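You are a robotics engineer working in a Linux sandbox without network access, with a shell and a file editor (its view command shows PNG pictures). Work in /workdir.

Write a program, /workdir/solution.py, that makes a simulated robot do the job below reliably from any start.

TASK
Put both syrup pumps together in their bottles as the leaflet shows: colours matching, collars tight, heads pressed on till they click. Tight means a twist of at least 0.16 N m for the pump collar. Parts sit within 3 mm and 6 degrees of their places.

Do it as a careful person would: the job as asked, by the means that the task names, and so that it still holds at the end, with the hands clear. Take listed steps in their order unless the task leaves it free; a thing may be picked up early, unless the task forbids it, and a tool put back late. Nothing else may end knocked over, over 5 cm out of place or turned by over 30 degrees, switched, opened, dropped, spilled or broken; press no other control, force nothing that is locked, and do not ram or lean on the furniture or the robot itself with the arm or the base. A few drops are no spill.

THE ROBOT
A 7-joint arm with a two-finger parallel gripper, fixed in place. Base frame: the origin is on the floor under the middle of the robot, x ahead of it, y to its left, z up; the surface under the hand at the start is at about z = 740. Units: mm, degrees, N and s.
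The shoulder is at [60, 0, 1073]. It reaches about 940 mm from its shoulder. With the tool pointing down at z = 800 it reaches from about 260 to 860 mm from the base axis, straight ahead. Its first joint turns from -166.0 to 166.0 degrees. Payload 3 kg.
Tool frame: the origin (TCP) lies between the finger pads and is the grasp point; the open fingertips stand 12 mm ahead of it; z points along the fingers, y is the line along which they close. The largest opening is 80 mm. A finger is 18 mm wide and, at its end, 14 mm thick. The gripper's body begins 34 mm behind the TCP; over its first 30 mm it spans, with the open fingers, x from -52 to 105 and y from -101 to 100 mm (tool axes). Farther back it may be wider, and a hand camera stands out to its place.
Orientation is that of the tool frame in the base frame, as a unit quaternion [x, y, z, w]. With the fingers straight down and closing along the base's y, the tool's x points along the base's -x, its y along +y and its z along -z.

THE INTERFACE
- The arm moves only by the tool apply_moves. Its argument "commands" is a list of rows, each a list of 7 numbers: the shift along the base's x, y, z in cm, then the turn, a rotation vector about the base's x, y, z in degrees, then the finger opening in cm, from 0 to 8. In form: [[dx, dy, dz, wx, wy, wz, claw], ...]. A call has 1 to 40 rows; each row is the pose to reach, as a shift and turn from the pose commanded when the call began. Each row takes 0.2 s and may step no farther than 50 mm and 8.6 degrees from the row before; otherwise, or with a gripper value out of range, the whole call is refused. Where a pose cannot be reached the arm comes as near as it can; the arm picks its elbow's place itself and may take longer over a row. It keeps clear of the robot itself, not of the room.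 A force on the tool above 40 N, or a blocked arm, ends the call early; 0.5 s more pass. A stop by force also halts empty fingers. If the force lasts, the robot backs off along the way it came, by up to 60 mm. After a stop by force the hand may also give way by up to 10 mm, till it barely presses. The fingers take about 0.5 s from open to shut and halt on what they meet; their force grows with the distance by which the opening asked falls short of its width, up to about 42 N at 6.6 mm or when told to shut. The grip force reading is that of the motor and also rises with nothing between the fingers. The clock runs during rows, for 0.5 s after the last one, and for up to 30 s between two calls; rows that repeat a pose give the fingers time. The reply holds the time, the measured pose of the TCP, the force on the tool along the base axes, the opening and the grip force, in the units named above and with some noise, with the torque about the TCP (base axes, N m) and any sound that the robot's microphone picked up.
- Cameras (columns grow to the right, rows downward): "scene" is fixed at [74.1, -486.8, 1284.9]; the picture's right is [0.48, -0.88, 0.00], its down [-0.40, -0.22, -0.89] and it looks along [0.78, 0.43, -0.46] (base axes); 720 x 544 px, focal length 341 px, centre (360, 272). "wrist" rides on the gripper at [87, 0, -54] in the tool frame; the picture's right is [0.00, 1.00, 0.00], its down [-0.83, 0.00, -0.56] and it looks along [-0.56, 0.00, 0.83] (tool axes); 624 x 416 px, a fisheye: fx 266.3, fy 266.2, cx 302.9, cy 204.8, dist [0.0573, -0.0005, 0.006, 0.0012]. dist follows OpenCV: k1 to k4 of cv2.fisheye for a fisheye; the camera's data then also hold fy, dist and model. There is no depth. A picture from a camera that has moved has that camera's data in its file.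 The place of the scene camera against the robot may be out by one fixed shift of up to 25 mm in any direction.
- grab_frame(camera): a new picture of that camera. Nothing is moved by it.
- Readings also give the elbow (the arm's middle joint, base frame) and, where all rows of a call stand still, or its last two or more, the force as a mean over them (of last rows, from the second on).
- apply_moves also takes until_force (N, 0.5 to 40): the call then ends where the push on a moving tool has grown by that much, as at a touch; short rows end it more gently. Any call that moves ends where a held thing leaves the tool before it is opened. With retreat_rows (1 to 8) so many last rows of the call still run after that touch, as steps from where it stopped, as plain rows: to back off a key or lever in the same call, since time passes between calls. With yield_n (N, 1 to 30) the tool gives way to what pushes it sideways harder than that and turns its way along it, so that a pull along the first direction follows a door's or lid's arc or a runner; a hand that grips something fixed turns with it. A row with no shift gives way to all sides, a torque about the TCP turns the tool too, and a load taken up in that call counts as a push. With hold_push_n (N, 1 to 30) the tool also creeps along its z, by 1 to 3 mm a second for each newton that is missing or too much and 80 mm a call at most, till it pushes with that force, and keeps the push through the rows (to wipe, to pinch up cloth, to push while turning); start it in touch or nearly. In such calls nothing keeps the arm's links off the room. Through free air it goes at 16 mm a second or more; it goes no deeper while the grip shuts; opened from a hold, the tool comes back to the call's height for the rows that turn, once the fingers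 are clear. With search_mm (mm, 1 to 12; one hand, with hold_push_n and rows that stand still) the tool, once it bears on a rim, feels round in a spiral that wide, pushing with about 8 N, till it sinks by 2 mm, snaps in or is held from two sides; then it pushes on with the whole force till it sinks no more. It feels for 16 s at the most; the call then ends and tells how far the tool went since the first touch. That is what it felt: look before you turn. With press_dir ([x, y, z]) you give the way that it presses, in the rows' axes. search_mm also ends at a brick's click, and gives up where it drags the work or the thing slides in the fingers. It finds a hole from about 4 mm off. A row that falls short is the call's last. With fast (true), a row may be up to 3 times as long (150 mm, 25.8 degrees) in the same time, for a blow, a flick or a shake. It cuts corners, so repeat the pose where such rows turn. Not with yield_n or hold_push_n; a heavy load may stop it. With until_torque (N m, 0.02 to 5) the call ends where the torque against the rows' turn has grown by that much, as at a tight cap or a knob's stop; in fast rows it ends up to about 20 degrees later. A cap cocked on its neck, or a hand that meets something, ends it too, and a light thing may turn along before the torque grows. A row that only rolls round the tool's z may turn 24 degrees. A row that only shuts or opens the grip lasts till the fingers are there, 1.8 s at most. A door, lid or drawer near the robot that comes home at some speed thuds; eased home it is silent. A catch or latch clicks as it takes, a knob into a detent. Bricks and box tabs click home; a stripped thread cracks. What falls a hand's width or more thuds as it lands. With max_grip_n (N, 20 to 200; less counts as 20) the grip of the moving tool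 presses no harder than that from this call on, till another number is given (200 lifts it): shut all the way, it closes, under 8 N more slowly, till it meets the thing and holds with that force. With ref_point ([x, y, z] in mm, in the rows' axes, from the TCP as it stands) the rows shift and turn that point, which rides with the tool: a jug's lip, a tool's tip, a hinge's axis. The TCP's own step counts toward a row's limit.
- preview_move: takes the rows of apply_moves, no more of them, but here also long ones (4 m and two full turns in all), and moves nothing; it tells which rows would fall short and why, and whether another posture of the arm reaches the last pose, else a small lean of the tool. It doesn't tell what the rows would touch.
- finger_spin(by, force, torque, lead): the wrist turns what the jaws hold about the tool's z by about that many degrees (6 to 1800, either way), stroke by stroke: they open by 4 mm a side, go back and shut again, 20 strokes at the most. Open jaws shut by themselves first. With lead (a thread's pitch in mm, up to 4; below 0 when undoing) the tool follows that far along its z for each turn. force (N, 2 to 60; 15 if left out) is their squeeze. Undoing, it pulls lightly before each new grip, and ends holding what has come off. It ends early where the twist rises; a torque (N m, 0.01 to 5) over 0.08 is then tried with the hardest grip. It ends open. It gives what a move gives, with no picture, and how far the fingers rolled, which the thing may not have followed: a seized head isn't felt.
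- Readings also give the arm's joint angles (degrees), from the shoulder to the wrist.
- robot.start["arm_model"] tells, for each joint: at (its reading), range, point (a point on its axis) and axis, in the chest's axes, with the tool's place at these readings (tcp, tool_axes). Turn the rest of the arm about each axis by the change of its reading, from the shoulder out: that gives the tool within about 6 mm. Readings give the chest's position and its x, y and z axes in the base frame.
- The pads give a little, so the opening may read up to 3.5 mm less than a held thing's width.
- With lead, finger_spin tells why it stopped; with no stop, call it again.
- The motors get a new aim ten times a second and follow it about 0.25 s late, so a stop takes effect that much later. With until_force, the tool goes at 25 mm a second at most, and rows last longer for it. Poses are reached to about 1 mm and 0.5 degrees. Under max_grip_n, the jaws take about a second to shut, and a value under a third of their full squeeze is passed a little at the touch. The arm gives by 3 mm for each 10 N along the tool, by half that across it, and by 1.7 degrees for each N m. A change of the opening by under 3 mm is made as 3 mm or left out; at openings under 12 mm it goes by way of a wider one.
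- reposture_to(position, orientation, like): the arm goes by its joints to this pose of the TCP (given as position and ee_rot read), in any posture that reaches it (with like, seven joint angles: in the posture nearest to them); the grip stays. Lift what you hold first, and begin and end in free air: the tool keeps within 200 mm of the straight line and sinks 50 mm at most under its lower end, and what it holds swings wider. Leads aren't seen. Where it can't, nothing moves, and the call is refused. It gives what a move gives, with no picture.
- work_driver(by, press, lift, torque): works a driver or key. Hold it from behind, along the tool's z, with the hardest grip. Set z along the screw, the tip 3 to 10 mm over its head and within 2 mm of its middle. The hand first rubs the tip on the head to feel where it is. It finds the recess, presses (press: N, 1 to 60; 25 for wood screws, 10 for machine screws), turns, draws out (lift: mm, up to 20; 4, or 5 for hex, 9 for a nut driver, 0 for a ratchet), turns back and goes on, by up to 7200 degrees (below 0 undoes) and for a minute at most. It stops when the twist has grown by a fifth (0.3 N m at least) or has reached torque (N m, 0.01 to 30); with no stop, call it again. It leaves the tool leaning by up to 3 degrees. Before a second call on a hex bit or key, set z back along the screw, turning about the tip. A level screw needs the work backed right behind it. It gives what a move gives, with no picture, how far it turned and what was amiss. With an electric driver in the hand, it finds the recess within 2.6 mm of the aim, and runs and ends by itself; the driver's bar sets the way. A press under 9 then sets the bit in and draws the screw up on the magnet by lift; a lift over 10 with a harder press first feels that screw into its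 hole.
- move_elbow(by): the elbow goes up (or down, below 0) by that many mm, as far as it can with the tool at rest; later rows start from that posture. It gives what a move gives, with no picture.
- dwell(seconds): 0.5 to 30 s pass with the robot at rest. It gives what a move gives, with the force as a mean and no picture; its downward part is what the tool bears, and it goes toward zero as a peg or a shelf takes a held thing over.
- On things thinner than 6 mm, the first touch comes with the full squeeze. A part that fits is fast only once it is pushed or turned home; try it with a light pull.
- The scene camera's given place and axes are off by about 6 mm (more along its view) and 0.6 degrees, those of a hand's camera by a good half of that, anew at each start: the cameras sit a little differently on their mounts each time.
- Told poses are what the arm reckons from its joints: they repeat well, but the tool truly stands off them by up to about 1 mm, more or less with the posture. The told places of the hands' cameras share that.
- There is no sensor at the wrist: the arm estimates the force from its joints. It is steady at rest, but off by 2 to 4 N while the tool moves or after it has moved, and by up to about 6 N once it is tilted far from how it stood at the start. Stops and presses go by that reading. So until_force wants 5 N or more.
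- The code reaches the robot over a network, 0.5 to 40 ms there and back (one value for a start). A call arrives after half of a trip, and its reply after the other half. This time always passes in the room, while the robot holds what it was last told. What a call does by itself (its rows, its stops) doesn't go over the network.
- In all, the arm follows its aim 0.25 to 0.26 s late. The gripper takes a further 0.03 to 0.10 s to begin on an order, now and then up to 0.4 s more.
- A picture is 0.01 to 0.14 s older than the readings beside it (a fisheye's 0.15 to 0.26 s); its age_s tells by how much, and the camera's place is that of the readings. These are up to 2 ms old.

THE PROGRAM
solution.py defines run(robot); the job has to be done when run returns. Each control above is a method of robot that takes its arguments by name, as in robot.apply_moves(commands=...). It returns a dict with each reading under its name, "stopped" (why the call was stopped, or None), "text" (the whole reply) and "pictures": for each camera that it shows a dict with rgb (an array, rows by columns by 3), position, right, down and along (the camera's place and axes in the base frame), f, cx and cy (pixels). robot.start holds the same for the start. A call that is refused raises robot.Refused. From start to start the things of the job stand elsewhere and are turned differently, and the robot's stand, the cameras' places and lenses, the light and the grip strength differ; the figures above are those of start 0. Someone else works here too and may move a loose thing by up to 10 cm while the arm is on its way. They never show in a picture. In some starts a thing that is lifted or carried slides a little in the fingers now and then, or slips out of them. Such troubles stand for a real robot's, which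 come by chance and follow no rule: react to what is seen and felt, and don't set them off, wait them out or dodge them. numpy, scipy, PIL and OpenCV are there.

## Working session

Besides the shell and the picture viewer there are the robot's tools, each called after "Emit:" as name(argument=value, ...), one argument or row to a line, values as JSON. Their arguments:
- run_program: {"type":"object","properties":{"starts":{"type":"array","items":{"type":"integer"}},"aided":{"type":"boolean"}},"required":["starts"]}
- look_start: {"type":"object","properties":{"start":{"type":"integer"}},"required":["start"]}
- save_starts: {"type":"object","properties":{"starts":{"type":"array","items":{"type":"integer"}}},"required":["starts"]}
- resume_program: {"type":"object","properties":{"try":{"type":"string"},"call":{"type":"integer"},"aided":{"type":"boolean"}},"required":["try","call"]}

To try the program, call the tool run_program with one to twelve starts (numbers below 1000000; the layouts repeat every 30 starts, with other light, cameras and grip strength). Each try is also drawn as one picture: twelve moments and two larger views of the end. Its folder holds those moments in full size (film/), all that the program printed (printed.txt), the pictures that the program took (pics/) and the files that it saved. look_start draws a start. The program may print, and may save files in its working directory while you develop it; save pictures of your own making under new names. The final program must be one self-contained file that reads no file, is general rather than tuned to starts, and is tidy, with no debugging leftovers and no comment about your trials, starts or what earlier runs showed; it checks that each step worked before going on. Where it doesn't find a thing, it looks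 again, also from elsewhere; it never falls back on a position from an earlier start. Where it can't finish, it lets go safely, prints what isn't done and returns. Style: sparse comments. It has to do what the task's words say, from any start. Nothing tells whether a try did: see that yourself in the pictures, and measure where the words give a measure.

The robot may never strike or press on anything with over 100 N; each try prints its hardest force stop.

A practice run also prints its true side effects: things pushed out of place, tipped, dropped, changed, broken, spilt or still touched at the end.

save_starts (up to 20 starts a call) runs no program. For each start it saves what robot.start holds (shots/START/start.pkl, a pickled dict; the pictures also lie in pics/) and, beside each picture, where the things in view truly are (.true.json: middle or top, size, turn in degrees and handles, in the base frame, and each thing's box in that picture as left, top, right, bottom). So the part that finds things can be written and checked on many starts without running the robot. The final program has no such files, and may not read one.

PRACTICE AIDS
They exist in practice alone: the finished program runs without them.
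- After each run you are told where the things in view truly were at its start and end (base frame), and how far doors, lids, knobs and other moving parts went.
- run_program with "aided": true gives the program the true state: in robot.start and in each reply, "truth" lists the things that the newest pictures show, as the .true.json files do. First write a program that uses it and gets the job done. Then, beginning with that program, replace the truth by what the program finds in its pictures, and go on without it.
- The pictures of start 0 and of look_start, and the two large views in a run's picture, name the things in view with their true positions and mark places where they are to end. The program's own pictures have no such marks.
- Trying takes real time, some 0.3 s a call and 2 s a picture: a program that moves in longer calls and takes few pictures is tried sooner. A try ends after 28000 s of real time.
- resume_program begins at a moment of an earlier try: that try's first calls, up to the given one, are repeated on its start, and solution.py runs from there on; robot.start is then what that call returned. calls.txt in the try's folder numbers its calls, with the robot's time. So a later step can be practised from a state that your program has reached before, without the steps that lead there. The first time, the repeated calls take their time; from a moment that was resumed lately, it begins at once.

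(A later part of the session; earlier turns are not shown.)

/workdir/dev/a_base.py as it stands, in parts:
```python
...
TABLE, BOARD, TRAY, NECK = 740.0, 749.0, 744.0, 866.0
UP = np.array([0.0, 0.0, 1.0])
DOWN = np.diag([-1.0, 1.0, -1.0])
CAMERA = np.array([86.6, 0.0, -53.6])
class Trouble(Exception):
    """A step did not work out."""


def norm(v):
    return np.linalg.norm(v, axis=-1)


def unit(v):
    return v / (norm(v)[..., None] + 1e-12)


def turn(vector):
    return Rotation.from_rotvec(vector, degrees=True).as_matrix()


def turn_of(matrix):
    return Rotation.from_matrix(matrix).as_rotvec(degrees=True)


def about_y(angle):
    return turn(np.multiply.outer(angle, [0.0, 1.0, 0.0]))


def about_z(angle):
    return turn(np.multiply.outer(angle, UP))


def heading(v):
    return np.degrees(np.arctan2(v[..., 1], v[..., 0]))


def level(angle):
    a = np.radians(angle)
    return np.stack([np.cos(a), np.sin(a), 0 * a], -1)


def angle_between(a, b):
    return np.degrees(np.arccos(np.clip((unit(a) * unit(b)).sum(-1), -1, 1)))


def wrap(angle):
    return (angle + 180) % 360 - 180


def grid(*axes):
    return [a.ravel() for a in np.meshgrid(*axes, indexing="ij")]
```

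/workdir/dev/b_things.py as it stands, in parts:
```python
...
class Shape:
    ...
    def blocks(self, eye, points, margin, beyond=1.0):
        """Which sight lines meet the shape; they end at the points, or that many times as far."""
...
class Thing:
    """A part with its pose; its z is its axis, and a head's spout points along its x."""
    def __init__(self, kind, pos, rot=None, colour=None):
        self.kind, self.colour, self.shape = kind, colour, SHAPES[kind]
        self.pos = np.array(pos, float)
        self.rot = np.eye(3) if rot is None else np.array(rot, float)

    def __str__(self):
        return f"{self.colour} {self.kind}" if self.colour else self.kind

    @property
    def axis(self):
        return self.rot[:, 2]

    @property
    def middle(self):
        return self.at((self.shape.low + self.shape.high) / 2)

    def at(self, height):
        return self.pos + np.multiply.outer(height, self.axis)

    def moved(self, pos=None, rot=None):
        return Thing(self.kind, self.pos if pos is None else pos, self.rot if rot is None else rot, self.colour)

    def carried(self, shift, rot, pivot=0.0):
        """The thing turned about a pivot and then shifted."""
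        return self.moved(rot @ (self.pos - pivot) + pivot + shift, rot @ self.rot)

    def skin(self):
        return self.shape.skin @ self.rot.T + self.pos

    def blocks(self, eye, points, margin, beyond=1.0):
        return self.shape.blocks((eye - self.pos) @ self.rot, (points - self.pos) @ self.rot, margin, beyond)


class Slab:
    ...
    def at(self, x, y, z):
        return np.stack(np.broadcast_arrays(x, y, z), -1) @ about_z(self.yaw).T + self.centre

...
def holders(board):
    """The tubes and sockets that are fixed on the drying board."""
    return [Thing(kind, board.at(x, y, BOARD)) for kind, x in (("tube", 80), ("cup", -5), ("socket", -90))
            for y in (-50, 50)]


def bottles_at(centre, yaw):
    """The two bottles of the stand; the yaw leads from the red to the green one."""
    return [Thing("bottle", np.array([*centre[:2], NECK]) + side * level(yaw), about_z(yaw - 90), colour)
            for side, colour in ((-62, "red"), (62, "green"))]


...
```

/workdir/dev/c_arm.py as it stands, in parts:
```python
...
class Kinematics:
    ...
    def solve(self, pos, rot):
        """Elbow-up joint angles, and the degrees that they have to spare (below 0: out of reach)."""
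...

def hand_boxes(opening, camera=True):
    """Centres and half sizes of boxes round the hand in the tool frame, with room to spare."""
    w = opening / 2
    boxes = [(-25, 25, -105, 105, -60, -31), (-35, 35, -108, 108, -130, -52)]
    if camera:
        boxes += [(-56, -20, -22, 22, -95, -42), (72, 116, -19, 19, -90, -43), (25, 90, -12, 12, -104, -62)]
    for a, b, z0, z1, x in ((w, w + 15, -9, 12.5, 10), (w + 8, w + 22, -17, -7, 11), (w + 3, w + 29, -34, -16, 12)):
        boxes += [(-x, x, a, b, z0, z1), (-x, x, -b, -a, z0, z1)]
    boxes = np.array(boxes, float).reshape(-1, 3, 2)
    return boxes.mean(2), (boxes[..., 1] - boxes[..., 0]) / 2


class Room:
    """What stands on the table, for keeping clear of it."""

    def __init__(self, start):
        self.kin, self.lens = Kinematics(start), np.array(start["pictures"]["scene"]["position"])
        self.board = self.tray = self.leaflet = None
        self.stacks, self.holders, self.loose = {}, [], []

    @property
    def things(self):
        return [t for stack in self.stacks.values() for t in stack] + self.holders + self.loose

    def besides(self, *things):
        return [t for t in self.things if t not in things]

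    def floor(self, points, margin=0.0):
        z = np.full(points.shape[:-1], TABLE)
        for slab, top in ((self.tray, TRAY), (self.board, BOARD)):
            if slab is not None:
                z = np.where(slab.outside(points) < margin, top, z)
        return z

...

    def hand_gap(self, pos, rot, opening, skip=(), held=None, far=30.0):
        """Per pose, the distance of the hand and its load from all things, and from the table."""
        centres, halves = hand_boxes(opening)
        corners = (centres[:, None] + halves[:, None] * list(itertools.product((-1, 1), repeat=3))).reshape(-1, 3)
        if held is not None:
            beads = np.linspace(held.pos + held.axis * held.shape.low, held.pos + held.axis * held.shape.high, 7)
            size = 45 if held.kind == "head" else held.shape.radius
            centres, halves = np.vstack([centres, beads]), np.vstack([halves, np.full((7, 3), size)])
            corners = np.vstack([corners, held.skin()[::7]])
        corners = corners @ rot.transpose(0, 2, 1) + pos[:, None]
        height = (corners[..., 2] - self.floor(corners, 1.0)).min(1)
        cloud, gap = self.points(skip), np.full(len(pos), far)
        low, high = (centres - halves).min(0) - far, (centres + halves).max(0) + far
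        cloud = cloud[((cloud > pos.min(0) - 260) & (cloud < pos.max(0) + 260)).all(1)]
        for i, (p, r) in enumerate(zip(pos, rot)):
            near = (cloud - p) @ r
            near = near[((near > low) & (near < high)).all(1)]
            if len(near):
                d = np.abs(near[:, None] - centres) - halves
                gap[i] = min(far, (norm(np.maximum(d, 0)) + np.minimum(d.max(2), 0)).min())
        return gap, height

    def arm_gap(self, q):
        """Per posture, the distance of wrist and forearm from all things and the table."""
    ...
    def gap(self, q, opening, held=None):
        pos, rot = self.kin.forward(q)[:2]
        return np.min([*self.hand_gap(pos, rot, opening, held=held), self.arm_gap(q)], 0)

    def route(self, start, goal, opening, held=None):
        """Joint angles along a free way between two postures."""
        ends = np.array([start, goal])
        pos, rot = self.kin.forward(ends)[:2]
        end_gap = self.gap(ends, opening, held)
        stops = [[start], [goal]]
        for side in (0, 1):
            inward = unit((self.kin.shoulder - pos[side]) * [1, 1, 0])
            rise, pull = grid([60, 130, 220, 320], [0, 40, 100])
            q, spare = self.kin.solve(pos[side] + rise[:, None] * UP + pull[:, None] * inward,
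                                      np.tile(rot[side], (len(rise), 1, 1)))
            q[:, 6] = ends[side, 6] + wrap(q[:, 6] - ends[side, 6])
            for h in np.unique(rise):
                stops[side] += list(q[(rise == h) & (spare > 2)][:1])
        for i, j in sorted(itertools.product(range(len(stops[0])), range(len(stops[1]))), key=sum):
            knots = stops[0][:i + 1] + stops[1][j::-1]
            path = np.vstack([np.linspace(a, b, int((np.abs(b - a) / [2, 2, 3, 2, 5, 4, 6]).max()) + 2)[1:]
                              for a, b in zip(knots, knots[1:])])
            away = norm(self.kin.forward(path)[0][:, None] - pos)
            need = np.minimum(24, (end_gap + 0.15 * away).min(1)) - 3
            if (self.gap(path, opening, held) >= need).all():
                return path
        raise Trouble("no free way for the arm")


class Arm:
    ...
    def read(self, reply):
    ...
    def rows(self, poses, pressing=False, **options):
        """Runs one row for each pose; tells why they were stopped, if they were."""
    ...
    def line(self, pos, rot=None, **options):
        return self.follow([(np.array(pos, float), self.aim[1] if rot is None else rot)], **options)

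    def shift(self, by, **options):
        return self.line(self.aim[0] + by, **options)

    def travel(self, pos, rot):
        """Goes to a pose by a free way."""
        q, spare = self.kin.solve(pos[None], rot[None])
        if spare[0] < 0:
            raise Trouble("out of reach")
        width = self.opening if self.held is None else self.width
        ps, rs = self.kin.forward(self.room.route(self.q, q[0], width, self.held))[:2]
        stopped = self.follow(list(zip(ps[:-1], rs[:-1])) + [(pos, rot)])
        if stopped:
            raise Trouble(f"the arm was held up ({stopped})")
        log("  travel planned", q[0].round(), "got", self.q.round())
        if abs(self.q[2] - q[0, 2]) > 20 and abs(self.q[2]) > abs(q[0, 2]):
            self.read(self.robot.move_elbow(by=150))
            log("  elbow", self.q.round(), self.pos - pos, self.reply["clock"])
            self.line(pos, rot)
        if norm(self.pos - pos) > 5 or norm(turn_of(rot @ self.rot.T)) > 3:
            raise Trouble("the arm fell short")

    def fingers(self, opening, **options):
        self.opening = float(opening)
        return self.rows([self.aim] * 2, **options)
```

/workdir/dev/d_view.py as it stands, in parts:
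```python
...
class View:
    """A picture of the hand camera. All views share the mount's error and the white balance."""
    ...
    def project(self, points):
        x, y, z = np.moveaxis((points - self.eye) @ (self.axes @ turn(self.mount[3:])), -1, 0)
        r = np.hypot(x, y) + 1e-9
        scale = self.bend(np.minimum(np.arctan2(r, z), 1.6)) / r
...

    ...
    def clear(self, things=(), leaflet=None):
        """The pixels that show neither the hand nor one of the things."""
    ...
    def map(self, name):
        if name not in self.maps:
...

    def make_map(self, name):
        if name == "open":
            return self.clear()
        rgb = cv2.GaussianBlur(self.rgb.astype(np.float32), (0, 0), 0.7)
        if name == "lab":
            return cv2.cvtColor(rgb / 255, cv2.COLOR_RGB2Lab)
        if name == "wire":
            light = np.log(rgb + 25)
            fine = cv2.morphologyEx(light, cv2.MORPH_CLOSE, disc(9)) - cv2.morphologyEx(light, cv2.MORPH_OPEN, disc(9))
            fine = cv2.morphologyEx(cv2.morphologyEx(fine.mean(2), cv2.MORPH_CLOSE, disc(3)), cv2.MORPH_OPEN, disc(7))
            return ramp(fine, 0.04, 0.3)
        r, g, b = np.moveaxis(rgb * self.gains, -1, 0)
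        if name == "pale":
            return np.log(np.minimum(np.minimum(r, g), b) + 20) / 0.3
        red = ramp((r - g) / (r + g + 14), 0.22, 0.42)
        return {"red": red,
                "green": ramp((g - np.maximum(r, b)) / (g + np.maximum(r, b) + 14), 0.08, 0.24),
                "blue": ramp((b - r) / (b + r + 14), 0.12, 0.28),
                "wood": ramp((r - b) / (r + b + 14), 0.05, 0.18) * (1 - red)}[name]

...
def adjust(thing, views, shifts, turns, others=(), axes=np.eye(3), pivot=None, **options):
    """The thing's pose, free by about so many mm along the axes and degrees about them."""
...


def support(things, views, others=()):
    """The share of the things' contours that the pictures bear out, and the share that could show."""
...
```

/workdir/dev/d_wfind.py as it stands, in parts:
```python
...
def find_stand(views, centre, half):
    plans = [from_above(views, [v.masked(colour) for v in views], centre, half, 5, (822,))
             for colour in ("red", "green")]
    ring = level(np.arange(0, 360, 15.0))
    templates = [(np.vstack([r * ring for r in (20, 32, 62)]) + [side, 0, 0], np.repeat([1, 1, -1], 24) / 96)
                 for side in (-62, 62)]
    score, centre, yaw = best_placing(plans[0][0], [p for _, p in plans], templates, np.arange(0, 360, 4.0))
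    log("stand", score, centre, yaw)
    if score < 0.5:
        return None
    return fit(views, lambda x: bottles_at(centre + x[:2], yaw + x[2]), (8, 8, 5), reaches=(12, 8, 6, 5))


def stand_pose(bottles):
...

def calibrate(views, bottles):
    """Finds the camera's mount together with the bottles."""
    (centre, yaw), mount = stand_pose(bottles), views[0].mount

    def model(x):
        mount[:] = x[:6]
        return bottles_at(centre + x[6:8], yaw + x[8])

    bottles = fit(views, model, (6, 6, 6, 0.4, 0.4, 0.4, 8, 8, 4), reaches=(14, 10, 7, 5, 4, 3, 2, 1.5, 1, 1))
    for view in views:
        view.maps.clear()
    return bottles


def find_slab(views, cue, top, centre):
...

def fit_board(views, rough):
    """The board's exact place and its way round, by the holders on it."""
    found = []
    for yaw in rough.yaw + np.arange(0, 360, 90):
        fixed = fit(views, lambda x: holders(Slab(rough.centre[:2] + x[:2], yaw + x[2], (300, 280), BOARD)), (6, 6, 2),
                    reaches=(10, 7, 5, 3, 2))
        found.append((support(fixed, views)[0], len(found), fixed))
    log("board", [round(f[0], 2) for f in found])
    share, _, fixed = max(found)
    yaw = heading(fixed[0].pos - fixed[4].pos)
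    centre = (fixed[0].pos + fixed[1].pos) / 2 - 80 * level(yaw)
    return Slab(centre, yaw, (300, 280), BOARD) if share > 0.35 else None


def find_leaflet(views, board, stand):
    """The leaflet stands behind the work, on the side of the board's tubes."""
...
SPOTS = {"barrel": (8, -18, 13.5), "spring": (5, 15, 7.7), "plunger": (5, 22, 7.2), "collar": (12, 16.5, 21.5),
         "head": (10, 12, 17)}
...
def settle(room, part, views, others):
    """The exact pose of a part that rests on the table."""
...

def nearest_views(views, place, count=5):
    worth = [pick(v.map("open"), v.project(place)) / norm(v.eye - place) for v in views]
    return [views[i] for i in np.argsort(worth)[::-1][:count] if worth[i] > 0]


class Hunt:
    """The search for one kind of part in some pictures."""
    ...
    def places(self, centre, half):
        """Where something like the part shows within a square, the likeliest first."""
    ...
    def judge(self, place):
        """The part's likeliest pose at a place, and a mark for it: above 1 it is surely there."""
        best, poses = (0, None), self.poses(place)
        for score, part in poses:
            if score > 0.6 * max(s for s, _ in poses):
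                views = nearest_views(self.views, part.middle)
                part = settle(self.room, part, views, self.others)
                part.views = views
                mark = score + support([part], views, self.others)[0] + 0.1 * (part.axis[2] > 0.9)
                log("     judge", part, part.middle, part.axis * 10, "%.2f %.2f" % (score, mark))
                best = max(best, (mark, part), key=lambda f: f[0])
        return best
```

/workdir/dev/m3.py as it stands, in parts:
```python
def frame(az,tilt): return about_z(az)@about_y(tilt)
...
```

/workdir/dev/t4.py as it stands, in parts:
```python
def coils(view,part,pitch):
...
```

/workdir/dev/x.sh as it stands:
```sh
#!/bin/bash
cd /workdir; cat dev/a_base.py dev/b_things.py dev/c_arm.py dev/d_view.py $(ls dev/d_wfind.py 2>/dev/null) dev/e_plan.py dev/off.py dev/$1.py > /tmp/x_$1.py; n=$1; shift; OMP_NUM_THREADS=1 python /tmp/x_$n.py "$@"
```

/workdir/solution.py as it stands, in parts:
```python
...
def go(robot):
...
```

```bash
cd /workdir && python - <<'E'
s=open('dev/d_wfind.py').read()
s=s.replace('''def nearest_views(''','''def coils(view, spring):
    """How clearly a picture shows stripes of the spring's pitch on it."""
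    side = heading((view.eye - spring.pos) @ spring.rot)
    a, h = np.meshgrid(side + np.arange(-60, 61, 12.0), np.arange(1, 29.1, 0.5), indexing="ij")
    pixels = view.project((7 * level(a) + h[..., None] * UP) @ spring.rot.T + spring.pos).astype(np.float32)
    light = cv2.remap(view.map("light"), pixels[..., 0], pixels[..., 1], cv2.INTER_CUBIC)
    light -= ndimage.gaussian_filter1d(light, 4, 1)
    return 1.4 * np.abs((light * np.exp(2j * np.pi * h / 4.5)).mean(1)).mean() / (light.std() + 0.02)


def nearest_views(''')
s=s.replace('''                log("     judge"''','''                if self.kind == "spring":
                    mark += np.mean([coils(view, part) for view in views[:2]]) - 0.1
                log("     judge"''')
open('dev/d_wfind.py','w').write(s)
s=open('dev/d_view.py').read()
s=s.replace('''            return self.clear()
''','''            return self.clear()
        if name == "light":
            return np.log(self.rgb.mean(2) + 25)
''')
open('dev/d_view.py','w').write(s)
s=open('dev/b_things.py').read()
s=s.replace('''        self.rot = np.eye(3) if rot is None else np.array(rot, float)
''','''        self.rot = np.eye(3) if rot is None else np.array(rot, float)
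        self.views = []
''')
open('dev/b_things.py','w').write(s)
E
cat > dev/e_plan.py <<'E'
# ---------------------------------------------------------------- grasps

# width in the fingers, heights along the axis at which to hold, leans of the tool against the axis
GRIPS = {
    "barrel": (23.6, (-15, -22, -29), range(45, 101, 5)),
    "spring": (15.4, (27,), range(-45, 101, 5)),
    "plunger": (11.0, (42,), range(-45, 101, 5)),
    "collar": (43.0, (35,), range(-35, 36, 5)),
    "head": (34.0, (18,), range(-35, 36, 5)),
}
# height of a part's origin: at home, where it may first catch, while its place is looked at, and low enough to let go
PLACES = {
    "barrel": (866, 974, 992, 914),
    "spring": (838, 880, 896, 875),
    "plunger": (868, 880, 896, 875),
    "collar": (854, 887, 945, 863),
    "head": (906, 918, 936, 915),
}
RUN_IN = 40.0


class Grasp:
    def __init__(self, pos, rot, opening=80.0, cost=0.0):
        self.pos, self.rot, self.opening, self.cost = pos, rot, opening, cost

    def holds(self, part):
        """The part's pose in the tool frame."""
        return part.carried(-self.pos, self.rot.T, self.pos)


def posture_cost(room, pos, rot, now=None):
    q, spare = room.kin.solve(pos, rot)
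    gap = room.arm_gap(q)
    cost = np.maximum(0, 20 - spare) / 4 + np.maximum(0, 45 - gap) / 10
    if now is not None:
        cost += np.abs(q - now).max(1) / 150
    return np.where((spare > 3) & (gap > 8), cost, np.inf)


def hidden_share(part, eyes, others):
    """How much of the part each eye finds hidden, or set against other things."""
    points = part.skin()[::len(part.shape.skin) // 12]
    hidden, crowded = np.zeros((2, len(eyes), len(points)), bool)
    for other in others:
        if norm(other.middle - part.middle) < 170:
            hidden |= other.blocks(eyes[:, None], points, 1)
            crowded |= other.blocks(eyes[:, None], points, 3, 9)
    return hidden.mean(1) + 0.3 * crowded.mean(1)


def placings(room, held, bottle, now=None):
    """Tool poses that set the held part upright into a bottle, with their costs."""
    yaws = heading(bottle.rot[:, 0]) + (np.zeros(1) if held.kind == "head" else np.arange(0, 360, 15.0))
    rot = about_z(yaws) @ held.rot.T
    _, _, high, low = PLACES[held.kind]
    pos = np.array([*bottle.pos[:2], low - 8]) - rot @ held.pos
    cost = posture_cost(room, pos, rot, now) + posture_cost(room, pos + (high - low + 8) * UP, rot) / 2
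    ok = np.isfinite(cost)
    if ok.any():
        opening, stack = GRIPS[held.kind][0] + 14, room.stacks[bottle.colour][1:]
        gap = room.hand_gap(pos[ok], rot[ok], opening, skip=stack, fingers=False)[0]
        cost[ok] += np.where(gap < 2, np.inf, (30 - gap) / 10)
    return rot, cost


def approaches(part):
    """Tool poses round a part, with their leans and with costs for awkwardness."""
    _, heights, leans = GRIPS[part.kind]
    if part.kind == "head":
        spins = np.array([0.0, 180.0])
    elif abs(part.axis[2]) < 0.7:
        spins = heading(UP @ part.rot) + np.add.outer([0, 180], np.arange(-24.0, 25, 8)).ravel()
    else:
        spins = np.arange(0.0, 360, 10)
    spin, lean, height = grid(spins, np.array(leans, float), heights)
    rot = part.rot @ about_z(spin) @ about_y(-lean) @ DOWN
    tilt, roll = angle_between(rot[:, :, 2], -UP), np.abs(rot[:, 2, 1])
    cost = tilt / 25 + 12 * roll + (heights[0] - height) / 7 + np.abs(lean) / 12
    keep = (tilt < 51) & (roll < 0.45)
    return part.at(height)[keep], rot[keep], lean[keep], cost[keep]


def best_grasp(room, part, bottle, now, skip=()):
    """The grasp that best suits both the taking and, given a bottle, the placing."""
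    pos, rot, lean, cost = approaches(part)
    if not len(pos):
        return None
    skip, best, place_costs = [part, *skip], Grasp(None, None, cost=np.inf), {}
    cost += 4 * hidden_share(part, pos + rot @ (CAMERA - RUN_IN * UP), room.besides(*skip))
    order = np.argsort(cost)
    for batch in np.array_split(order, len(order) // 60 + 1):
        if cost[batch[0]] >= best.cost:
            break
        cost[batch] += posture_cost(room, pos[batch], rot[batch], now)
        for i, spare in itertools.product(batch[np.argsort(cost[batch])], (9, 6, 3.5)):
            total, opening = cost[i] + (9 - spare) / 2, GRIPS[part.kind][0] + 2 * spare
            if total >= best.cost:
                continue
            rise = max(0, 1.2 - room.height(pos[i][None], rot[i][None], opening)[0])
            grasp = Grasp(pos[i] + rise * unit(UP - rot[i, 2, 1] * rot[i, :, 1]), rot[i], opening)
            way = grasp.pos + np.vstack([np.outer([0, -13, -26, -RUN_IN], rot[i, :, 2]), np.outer([20, 45, 70], UP)])
            rots = np.tile(rot[i], (len(way), 1, 1))
            gap = room.hand_gap(way, rots, opening, skip=skip, far=10)[0].min()
            total += (10 - gap) / 2 + rise / 4
            if gap < 1 or rise > 10.5 or total >= best.cost:
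                continue
            key = (lean[i], part.kind == "head" and rot[i, :, 1] @ part.rot[:, 1] > 0)
            if key not in place_costs:
                place_costs[key] = placings(room, grasp.holds(part), bottle)[1].min() if bottle else 0
            grasp.cost, grasp.lean = total + place_costs[key], lean[i]
            if grasp.cost < best.cost and np.isfinite(posture_cost(room, way[[3, 6]], rots[:2])).all():
                best = grasp
    if best.pos is not None: log("  grasp", part, "cost %.1f" % best.cost, "lean", best.lean, "open", best.opening, best.pos, best.rot[:, 2] * 10, best.rot[:, 0] * 10)
    return best if best.pos is not None else None


E
python - <<'E'
s=open('/workdir/dev/c_arm.py').read()
a=s.index('def hand_boxes'); b=s.index('class Room')
s=s[:a]+'''def hand_boxes(opening, camera=True, fingers=True):
    """Centres and half sizes of boxes round the hand in the tool frame, with room to spare."""
    w = opening / 2
    boxes = [(-25, 25, -105, 105, -60, -31), (-35, 35, -108, 108, -130, -52)]
    if camera:
        boxes += [(-56, -20, -22, 22, -95, -42), (72, 116, -19, 19, -90, -43), (25, 90, -12, 12, -104, -62)]
    if fingers:
        for a, b, z0, z1, x in ((w, w + 15, -9, 12.5, 10), (w + 8, w + 22, -17, -7, 11), (w + 3, w + 29, -34, -16, 12)):
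            boxes += [(-x, x, a, b, z0, z1), (-x, x, -b, -a, z0, z1)]
    boxes = np.array(boxes, float).reshape(-1, 3, 2)
    return boxes.mean(2), (boxes[..., 1] - boxes[..., 0]) / 2


'''+s[b:]
a=s.index('    def hand_gap('); b=s.index('        cloud, gap = self.points(skip)')
s=s[:a]+'''    def height(self, pos, rot, opening, held=None):
        """Per pose, how high the hand and its load are over the table."""
        centres, halves = hand_boxes(opening)
        corners = (centres[:, None] + halves[:, None] * list(itertools.product((-1, 1), repeat=3))).reshape(-1, 3)
        if held is not None:
            corners = np.vstack([corners, held.skin()[::7]])
        corners = corners @ rot.transpose(0, 2, 1) + pos[:, None]
        return (corners[..., 2] - self.floor(corners, 1.0)).min(1)

    def hand_gap(self, pos, rot, opening, skip=(), held=None, far=30.0, fingers=True):
        """Per pose, the distance of the hand and its load from all things."""
        centres, halves = hand_boxes(opening, fingers=fingers)
        if held is not None:
            size = 45 if held.kind == "head" else held.shape.radius
            centres = np.vstack([centres, held.at(np.linspace(held.shape.low, held.shape.high, 7))])
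            halves = np.vstack([halves, np.full((7, 3), size)])
'''+s[b:]
s=s.replace("        return gap, height\n","        return gap\n")
s=s.replace("np.min([*self.hand_gap(pos, rot, opening, held=held), self.arm_gap(q)], 0)","np.min([self.hand_gap(pos, rot, opening, held=held), self.height(pos, rot, opening, held),\n                       self.arm_gap(q)], 0)")
open('/workdir/dev/c_arm.py','w').write(s)
s=open('/workdir/dev/e_plan.py').read()
s=s.replace("fingers=False)[0]","fingers=False)").replace("far=10)[0].min()","far=10).min()")
open('/workdir/dev/e_plan.py','w').write(s)
E
cat > dev/f_job.py <<'E'
# ---------------------------------------------------------------- job

ORDER = ("barrel", "spring", "plunger", "collar", "head")
COLOURS = ("red", "green")
WANTED = [("head", "red"), ("head", "green"), ("collar", None), ("barrel", None), ("plunger", "red"),
          ("plunger", "green"), ("spring", None)]


class Scout:
    """Looks about and keeps the room up to date."""

    def __init__(self, arm):
        self.arm, self.room, self.shoulder = arm, arm.room, arm.kin.shoulder * [1, 1, 0]
        self.mount, self.gains = np.zeros(6), np.ones(3)
        self.last_seen = {}

    def look(self):
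        arm = self.arm
        time.sleep(0.15)
        reply = arm.robot.grab_frame(camera="wrist")
        view = View(reply["pictures"]["wrist"], arm.pos, arm.rot, arm.width, self.mount, self.gains)
        log_view(view, reply)
        return view

    def look_from(self, pos, rot, cost):
        """A list with the picture from the best of some tool poses, empty if none of them can be reached."""
        arm = self.arm
        cost = cost + posture_cost(self.room, pos, rot, arm.q)
        for i in np.argsort(cost)[:min(120, np.isfinite(cost).sum())]:
            pose = pos[i][None], rot[i][None], max(arm.width, arm.opening)
            if self.room.hand_gap(*pose, held=arm.held) > 15 and self.room.height(*pose, arm.held) > 35:
                try:
                    arm.travel(pos[i], rot[i])
                except Unreachable:
                    continue
                return [self.look()]
        return []

    def look_down(self, radius, azimuth):
        """A picture from high over the table."""
        pull, sink = grid([0, 40, 80], [0, 30])
        rot = np.tile(about_z(azimuth) @ about_y(15) @ DOWN, (len(pull), 1, 1))
        eye = self.shoulder + (radius + np.sign(400 - radius) * pull)[:, None] * level(azimuth)
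        eye[:, 2] = 1225 - radius / 10 - sink
        return self.look_from(eye - rot @ CAMERA, rot, (pull + sink) / 20)

    def look_round(self, centre, heights):
        """Pictures to all sides from over a place."""
        out, views = (np.array([*centre[:2], 0]) - self.shoulder), []
        swings = np.array([-95.0, -10, 75, 160])
        for swing, height in zip(swings if self.arm.q[6] > -35 else swings[::-1], heights):
            pull, rise = grid([0, 50, 100, 160, 230], [0, 40, 80, 130])
            pos = self.shoulder + out - pull[:, None] * unit(out) + (height + rise)[:, None] * UP
            rot = np.tile(about_z(heading(out) + swing) @ DOWN, (len(pos), 1, 1))
            views += self.look_from(pos, rot, (pull + rise) / 30)
        return views

    def look_at(self, part, earlier=()):
        """A close picture of a part, from another side than the earlier ones."""
        azimuth, dip, aside, distance = grid(np.arange(0, 360, 20.0), (45.0, 55, 65, 75), (0, -12), (140, 180))
        sight = level(azimuth) * np.cos(np.radians(dip))[:, None] - np.sin(np.radians(dip))[:, None] * UP
        eyes = part.middle - (distance + 25 * (part.kind == "barrel"))[:, None] * sight
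        rot = about_z(azimuth) @ about_y(dip + aside - 56) @ DOWN
        cost = 6 * hidden_share(part, eyes, self.room.besides(part)) + np.abs(dip - 50) / 15 - aside / 30 + distance / 30
        for view in earlier:
            cost += 3 * np.cos(np.radians(azimuth - heading(part.middle - view.eye))) ** 2
        return self.look_from(eyes - rot @ CAMERA, rot, cost)

    def overview(self):
        """Finds the stand, the tray, the board and the leaflet."""
        room, views, bottles = self.room, [], None
        side = 1 if self.arm.q[0] > 0 else -1
        for radius, azimuths in ((250, (35, 0, -35)), (480, (-60, -20, 20, 60))):
            for azimuth in azimuths:
                views += self.look_down(radius, side * azimuth)
            if not room.stacks and views:
                pixels = np.concatenate([view.rgb[view.clear()] for view in views]) + 5.0
                self.gains[:] = np.median(pixels[:, 1:2] / pixels, 0)
            bottles = views and find_stand(views, self.shoulder + [450, 0, 0], 750)
            if bottles:
                break
        else:
            raise Trouble("the bottles are not to be seen")
        centre = stand_pose(bottles)[0]
        for offsets in ((-30, 0, 30), (55, 15, -15, -55)):
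            for offset in offsets:
                views += self.look_down(540, heading(centre - self.shoulder[:2]) + side * offset)
            if not room.stacks:
                bottles = calibrate(views, bottles)
            tray, board = find_slab(views, "blue", TRAY, centre), find_slab(views, "wood", BOARD, centre)
            board = board and fit_board(nearest_views(views, board.at(0, 0, BOARD), 3), board)
            leaflet = board and find_leaflet(views, board, centre)
            if tray and leaflet:
                room.tray, room.leaflet = tray, leaflet
                room.set_board(board)
                room.set_stand(fit_stand(views, bottles, 4))
                return views
        raise Trouble("the tray, the board or the leaflet is not to be seen")

    def survey(self):
        room = self.room
        views = self.overview()
        for _ in range(2):
            near = self.look_round(stand_pose(room.bottles)[0], (920, 960, 920, 960))
            bottles = calibrate(near + nearest_views(views, room.bottles[0].pos, 3), room.bottles)
            log("mount", self.mount * 10, support(bottles, near))
            if len(near) > 2 and support(bottles, near)[0] > 0.5:
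                break
            views = self.overview()
        else:
            raise Trouble("the bottles do not show clearly")
        room.set_stand(bottles)
        for view in views:
            view.maps.clear()
        views = views[-3:] + near + self.look_round(room.board.centre, [900] * 4)
        room.set_board(fit_board(views[-4:], room.board, (0,)) or room.board)
        self.take_stock(views)

    def missing(self, kind, colour):
        known = self.room.things + [self.arm.held] * (self.arm.held is not None)
        return (1 if colour else 2) - sum(t.kind == kind and t.colour == colour for t in known)

    def expected(self, kind, colour):
        slab = self.room.tray if kind in ("collar", "head") else self.room.board
        return self.last_seen.get((kind, colour), slab.centre)

    def take_stock(self, views, wanted=WANTED):
        """Looks in the pictures for the parts that are missing; what is doubtful gets a closer look."""
        for kind, colour in wanted:
            if self.missing(kind, colour) <= 0:
                continue
            hunt, tried = Hunt(self.room, views, kind, colour), []
            for place in hunt.places(self.expected(kind, colour), 500):
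                if self.missing(kind, colour) <= 0 or len(tried) >= 4:
                    break
                if any(norm(t.skin() - place).min() < 8 for t in self.room.loose) or any(norm(p - place) < 20 for p in tried):
                    continue
                mark, part = hunt.judge(place)
                if 0.45 < mark and (mark < 1.25 or kind == "spring"):
                    tried.append(place)
                    mark, part = self.study(part)
                if mark > 0.9:
                    log("found", part, part.middle, part.axis * 10, "%.2f" % mark, truth_of(part))
                    self.room.loose.append(part)

    def study(self, part):
        """A mark for the part and its pose, from two close pictures."""
        self.room.loose.append(part)
        try:
            views = self.look_at(part)
            views += self.look_at(part, views)
        finally:
            self.room.loose.remove(part)
        return Hunt(self.room, views, part.kind, part.colour).judge(part.at(SPOTS[part.kind][1]))

    def forget(self, part):
        self.room.loose = [t for t in self.room.loose if t is not part]
        self.last_seen[part.kind, part.colour] = part.middle

    def parts(self, kind, colour):
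        """The loose parts of a kind; if none is known, it is looked for near and far."""
        room = self.room
        around = [self.expected(kind, colour), None, room.board.centre, room.tray.centre, stand_pose(room.bottles)[0]]
        around += [room.board.at(x, y, 0.0) for x in (-160, 160) for y in (-160, 160)]
        for centre in around:
            found = [t for t in room.loose if t.kind == kind and t.colour == colour]
            if found:
                return found
            views = self.overview() if centre is None else self.look_round(centre, [910] * 4)
            self.take_stock(views, [(kind, colour)])
        raise Lost(f"the {Thing(kind, UP, None, colour)} is not to be found")


class Job:
    def __init__(self, robot):
        self.room = Room(robot.start)
        self.robot, self.arm = robot, Arm(robot, self.room)
        self.scout = Scout(self.arm)
        self.source = None

    def choose(self, kind, colour):
        """The part that is easiest to take for this bottle, and its grasp."""
        room = self.room
        parts = self.scout.parts(kind, colour if kind in ("plunger", "head") else None)
        for skip in ((), room.loose):
            options = [(best_grasp(room, part, room.stacks[colour][0], self.arm.q, skip), part) for part in parts]
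            options = [option for option in options if option[0]]
            if options:
                return min(options, key=lambda option: option[0].cost)
        self.scout.forget(parts[0])
        raise Trouble(f"there is no way to take the {parts[0]}")

    def take(self, part, grasp):
        arm, room = self.arm, self.room
        arm.opening = grasp.opening
        arm.travel(grasp.pos - RUN_IN * grasp.rot[:, 2], grasp.rot)
        view, others = self.scout.look(), room.besides(part)
        share, shown = support([part], [view], others)
        seen = settle(room, part, [view] + part.views[:2], others)
        share, shown = support([seen], [view], others)
        log("  before grasp", seen.middle - part.middle, "%.2f %.2f" % (share, shown), truth_of(seen))
        if shown > 0.3 and share < 0.25:
            self.scout.forget(part)
            raise Trouble(f"the {part} is no longer where it was")
        swing = about_z(wrap(heading(seen.rot[:, 0]) - heading(part.rot[:, 0]))) if part.kind == "head" else \
            about_z(wrap(heading(seen.axis) - heading(part.axis)) * (abs(part.axis[2]) < 0.7))
        height = (grasp.pos - part.pos) @ part.axis
        pos, rot = grasp.pos + (seen.at(height) - part.at(height)) * [1, 1, 0], swing @ grasp.rot
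        arm.line(pos - 30 * rot[:, 2], rot)
        stopped = arm.line(pos, rot, step=4, until_force=8)
        if stopped and norm(arm.pos - pos) > 2.5:
            self.scout.forget(part)
            raise Trouble(f"the fingers met something beside the {part}")
        held = Grasp(arm.pos, arm.rot).holds(seen)
        arm.fingers(0)
        self.scout.forget(part)
        log("  held", held.pos, held.axis * 10, arm.width)
        if abs(arm.width + 1.2 - GRIPS[part.kind][0]) > 2:
            raise Trouble(f"the fingers missed the {part}")
        # the fingers centre the part and square it
        axis = unit(held.axis * [1, 0, 1])
        held = held.carried(0, turn(np.degrees(np.cross(held.axis, axis))), held.at(height))
        arm.held, self.source = held.moved(held.pos * [1, 0, 1]), Grasp(pos, rot, grasp.opening)
        if arm.shift(70 * UP):
            raise Trouble(f"the {part} did not come up freely")

    def see_held(self, view, slack):
        """Measures how the part sits in the fingers."""
        arm = self.arm
        part = arm.held.carried(view.pos, view.rot)
        spin = 4 * (part.kind == "head")
        seen = adjust(part, [view], (slack, 0.2, slack), (0.3, slack, spin + 0.3), axes=view.rot, pivot=view.pos,
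                      reaches=(5, 3, 2, 1.5, 1))
        log("  in hand", (seen.pos - part.pos) @ view.rot, turn_of(view.rot.T @ seen.rot @ part.rot.T @ view.rot), np.round(support([seen], [view]), 2), truth_of(seen))
        arm.held = Grasp(view.pos, view.rot).holds(seen)
        return seen

    def see_stack(self, view, colour, held):
        """Measures where the bottle stands, close up; tells where the next part has to go."""
        room, stack = self.room, self.room.stacks[colour]
        shown = [t for t in stack if t.kind in ("bottle", "barrel", "collar")]
        others = [t for t in room.besides(*shown) if t.kind != "spring"] + [held]
        seen = fit([view], lambda x: [t.carried([*x, 0], np.eye(3)) for t in shown], (1.5, 1.5), others, (4, 2.5, 1.5, 1))
        share, part = support(seen, [view], others)
        log("  stack", seen[0].pos - stack[0].pos, "%.2f %.2f" % (share, part))
        if part > 0.15 and share < 0.3:
            raise Moved("the bottles are no longer where they were")
        return seen[0].pos if part > 0.15 else stack[0].pos

    def tool_for(self, spot, height):
        """The tool pose that holds the part upright over a spot."""
        held, rot = self.arm.held, self.arm.aim[1]
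        rot = turn(np.degrees(np.cross(rot @ held.axis, UP))) @ rot
        return np.array([*spot[:2], height]) - rot @ held.pos, rot

    def held_height(self):
        return (self.arm.pos + self.arm.rot @ self.arm.held.pos)[2]

    def insert(self, colour):
        """Brings the part in the fingers down to where it may be let go, screwed or pressed."""
        arm, room, kind = self.arm, self.room, self.arm.held.kind
        home, catch, high, low = PLACES[kind]
        bottle = room.stacks[colour][0]
        rots, costs = placings(room, arm.held, bottle, arm.q)
        if not np.isfinite(costs.min()):
            raise Trouble(f"the {kind} cannot be brought over the bottle")
        rot = rots[costs.argmin()]
        arm.travel(np.array([*bottle.pos[:2], high]) - rot @ arm.held.pos, rot)
        for attempt in range(3):
            view = self.scout.look()
            spot = self.see_stack(view, colour, self.see_held(view, 1.0))
            if kind == "head":
                spout = heading(arm.aim[1] @ arm.held.rot[:, 0])
                arm.line(arm.aim[0], about_z(wrap(heading(bottle.rot[:, 0]) - spout)) @ arm.aim[1])
            arm.line(*self.tool_for(spot, catch + 5))
            pos, rot = self.tool_for(spot, home - 1)
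            rises = np.arange(0, low - home + 2.0)
            gaps = room.hand_gap(pos + rises[:, None] * UP, np.tile(rot, (len(rises), 1, 1)), arm.width + 12)
            pos += rises[np.flatnonzero(gaps < 2).max(initial=-1) + 1 if gaps[-1] >= 2 else -1] * UP
            if kind == "barrel":
                arm.line(*self.tool_for(spot, 925), step=5, until_force=7)
            if kind != "barrel" or self.held_height() < 927:
                arm.line(pos, rot, step=2, until_force=7)
            log("  lowered to", self.held_height(), arm.force, arm.width)
            if self.held_height() < low:
                return
            arm.line(*self.tool_for(spot, high), step=15)
        raise Trouble(f"the {kind} does not go in")

    def let_go(self):
        arm = self.arm
        if arm.reply["stopped"]:
            arm.shift(0.6 * UP)
        arm.fingers(min(80, max(arm.width, GRIPS[arm.held.kind][0]) + 12))
        arm.held = None
        arm.shift(-RUN_IN * arm.rot[:, 2])

    def tighten(self):
        arm = self.arm
        for _ in range(5):
            stopped = arm.read(self.robot.finger_spin(by=360, force=20, torque=0.25, lead=3))
            log("  spin", stopped, arm.pos, arm.width, arm.reply["clock"])
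            arm.opening = arm.width
            if stopped and "torque asked" in stopped:
                return
        raise Trouble("the collar does not get tight")

    def press(self):
        arm = self.arm
        for _ in range(8):
            arm.rows([(arm.aim[0] - 1.5 * k * UP, arm.aim[1]) for k in (1, 2, 2)], pressing=True)
            if "snap" in arm.reply["text"] or arm.force[2] > 33:
                break
        log("  pressed", self.held_height(), arm.force, "snap" in arm.reply["text"])
        arm.rows([(arm.pos + 0.3 * UP, arm.aim[1])] * 2)

    def check(self, part, colour):
        """Looks whether the part sits at home."""
        arm, room = self.arm, self.room
        yaws = heading(-arm.rot[:, 0]) + np.arange(0, 360, 30.0)
        pos = np.tile([*part.pos[:2], max(part.skin()[:, 2].max(), 880) + 38], (len(yaws), 1))
        views = self.scout.look_from(pos, about_z(yaws) @ DOWN, 0)
        others = [t for t in room.besides(part) if t.kind != "spring"]
        tilt = 2 * (part.kind == "plunger")
        seen = adjust(part, views, (0.3, 0.3, 4), (tilt, tilt, 6 * (part.kind == "head")), others, pivot=part.pos)
        log("  check", part, seen.pos - part.pos, turn_of(seen.rot @ part.rot.T), np.round(support([seen], views, others), 2), truth_of(seen))

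    def fit(self, kind, colour):
        arm, room = self.arm, self.room
        grasp, part = self.choose(kind, colour)
        self.take(part, grasp)
        self.insert(colour)
        bottle = room.stacks[colour][0]
        if kind == "collar":
            self.tighten()
        if kind == "head":
            self.press()
        self.let_go()
        part = Thing(kind, [*bottle.pos[:2], PLACES[kind][0]], bottle.rot, part.colour)
        room.stacks[colour].append(part)
        self.check(part, colour)

    def recover(self):
        arm = self.arm
        if arm.held is not None and arm.width > 3:
            arm.shift(40 * UP)
            arm.travel(self.source.pos + 40 * UP, self.source.rot)
            arm.line(self.source.pos, step=3, until_force=7)
            self.let_go()
        else:
            arm.held = None
            arm.fingers(min(80, arm.width + 15))
            arm.shift(-30 * arm.rot[:, 2])

    def work(self):
        self.arm.line([*self.arm.pos[:2], max(self.arm.pos[2], 1130)])
        self.scout.survey()
        for kind, colour in itertools.product(ORDER, COLOURS):
            for attempt in range(4):
                log("##", kind, colour, self.arm.reply["clock"], "call", CALLS[0])
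                try:
                    self.fit(kind, colour)
                    break
                except Lost:
                    raise
                except Trouble as trouble:
                    log("TROUBLE", trouble)
                    self.recover()
            else:
                raise Trouble(f"the {kind} could not be fitted")
        self.arm.shift(60 * UP)


def run(robot):
    log_begin(robot)
    job = Job(robot)
    try:
        job.work()
    except (Trouble, robot.Refused) as trouble:
        print(f"Not done: {trouble}.")
E
cat > dev/z_log.py <<'E'


import pickle, traceback, sys
np.set_printoptions(precision=1, suppress=True, linewidth=220)
LOG, VIEWS, TRUTH, CALLS, T0 = [], [], [], [0], time.time()
def log(*a): LOG.append(' '.join('%.1f' % x if isinstance(x, (float, np.floating)) else str(x) for x in a))
def log_view(view, reply):
    if reply.get('truth') is not None: TRUTH[:] = reply['truth']
    VIEWS.append(dict(pic=view.lens, pos=view.pos, rot=view.rot, width=view.width, truth=list(TRUTH))); log('  view', len(VIEWS) - 1, 'real %.0f' % (time.time() - T0))
def truth_of(p):
    c = p.middle + (15 * p.rot[:, 0] if p.kind == 'head' else 0)
    T = [t for t in TRUTH if p.kind in t['name'] and (p.colour or '') in t['name']]
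    if not T: return ''
    t = min(T, key=lambda t: norm(c - t['centre'])); return 'err %s tilt %s yaw %s' % (c - t['centre'], t['tilt'], t['yaw'])
def log_begin(robot): pass
class Counted:
    def __init__(s, r): s.r = r
    def __getattr__(s, n):
        f = getattr(s.r, n)
        if n in ('start', 'Refused'): return f
        def g(**k):
            CALLS[0] += 1; return f(**k)
        return g
_run = run
def run(robot):
    try: _run(Counted(robot))
    except BaseException:
        log(traceback.format_exc()); print(traceback.format_exc()[-900:])
    open('log.txt', 'w').write('\n'.join(LOG)); pickle.dump(dict(views=dict(enumerate(VIEWS)), start=robot.start), open('data.pkl', 'wb'))
    print('\n'.join(l[:110] for l in LOG if l.startswith('TROUBLE')), 'real %.0f' % (time.time() - T0))
E
python - <<'E'
s=open('/workdir/dev/a_base.py').read()
s=s.replace('''    """A step did not work out."""
''','''    """A step did not work out."""


class Unreachable(Trouble):
    """The arm has no way there."""


class Moved(Trouble):
    """The stand has been moved."""


class Lost(Trouble):
    """Looking again has not helped."""
''')
open('/workdir/dev/a_base.py','w').write(s)
s=open('/workdir/dev/c_arm.py').read()
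s=s.replace('raise Trouble("no free way','raise Unreachable("no free way').replace('raise Trouble("out of reach','raise Unreachable("out of reach')
s=s.replace('''    def besides(''','''    @property
    def bottles(self):
        return [stack[0] for stack in self.stacks.values()]

    def set_stand(self, bottles):
        """Puts the bottles in new places; what is fitted in them goes along."""
        for new in bottles:
            old, *fitted = self.stacks.get(new.colour, [new])
            self.stacks[new.colour] = [new] + [t.carried(new.pos - old.pos, new.rot @ old.rot.T, old.pos) for t in fitted]

    def set_board(self, board):
        self.board, self.holders = board, holders(board)

    def besides(''')
open('/workdir/dev/c_arm.py','w').write(s)
s=open('/workdir/dev/d_wfind.py').read()
s=s.replace('''    if score < 0.5:
        return None
    return fit(views, lambda x: bottles_at(centre + x[:2], yaw + x[2]), (8, 8, 5), reaches=(12, 8, 6, 5))
''','''    return fit_stand(views, bottles_at(centre, yaw), 12) if score > 0.5 else None
''')
s=s.replace('''def calibrate(''','''def fit_stand(views, bottles, reach):
    centre, yaw = stand_pose(bottles)
    return fit(views, lambda x: bottles_at(centre + x[:2], yaw + x[2]), (reach, reach, reach / 2),
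               reaches=reach * np.array([1, 0.7, 0.5, 0.4]))


def calibrate(''')
s=s.replace("def fit_board(views, rough):","def fit_board(views, rough, turns=(0, 90, 180, 270)):").replace("rough.yaw + np.arange(0, 360, 90)","rough.yaw + np.array(turns)")
open('/workdir/dev/d_wfind.py','w').write(s)
E
cat > dev/mk.sh <<'E'
#!/bin/bash
cd /workdir; cat dev/a_base.py dev/b_things.py dev/c_arm.py dev/d_view.py dev/d_wfind.py dev/e_plan.py dev/f_job.py dev/z_log.py $1 > solution.py; python -c "import solution" && rm -rf __pycache__; wc -l solution.py
E
chmod +x dev/mk.sh; dev/mk.sh; dev/x.sh t3 runs/010_start0 | tail -9
```

```text
1446 solution.py
     judge spring [ 633.2 -239.1  757.4] [1.4 9.9 0.1] 0.38 0.91
     judge spring [ 631.6 -246.7  764. ] [ 0.  0. 10.] 0.45 1.37
 false
 true [ 522. -228.  764.]
     judge spring [ 525.5 -218.9  755.2] [ 4.2  9.1 -0.2] 0.39 0.91
     judge spring [ 522.7 -225.2  764. ] [ 0.  0. 10.] 0.35 1.11
 false
     judge spring [ 435.  -153.   748.8] [0.8 9.9 1.2] 0.20 0.46
     judge spring [ 432.5 -158.8  755. ] [ 0.  0. 10.] 0.13 0.32
```

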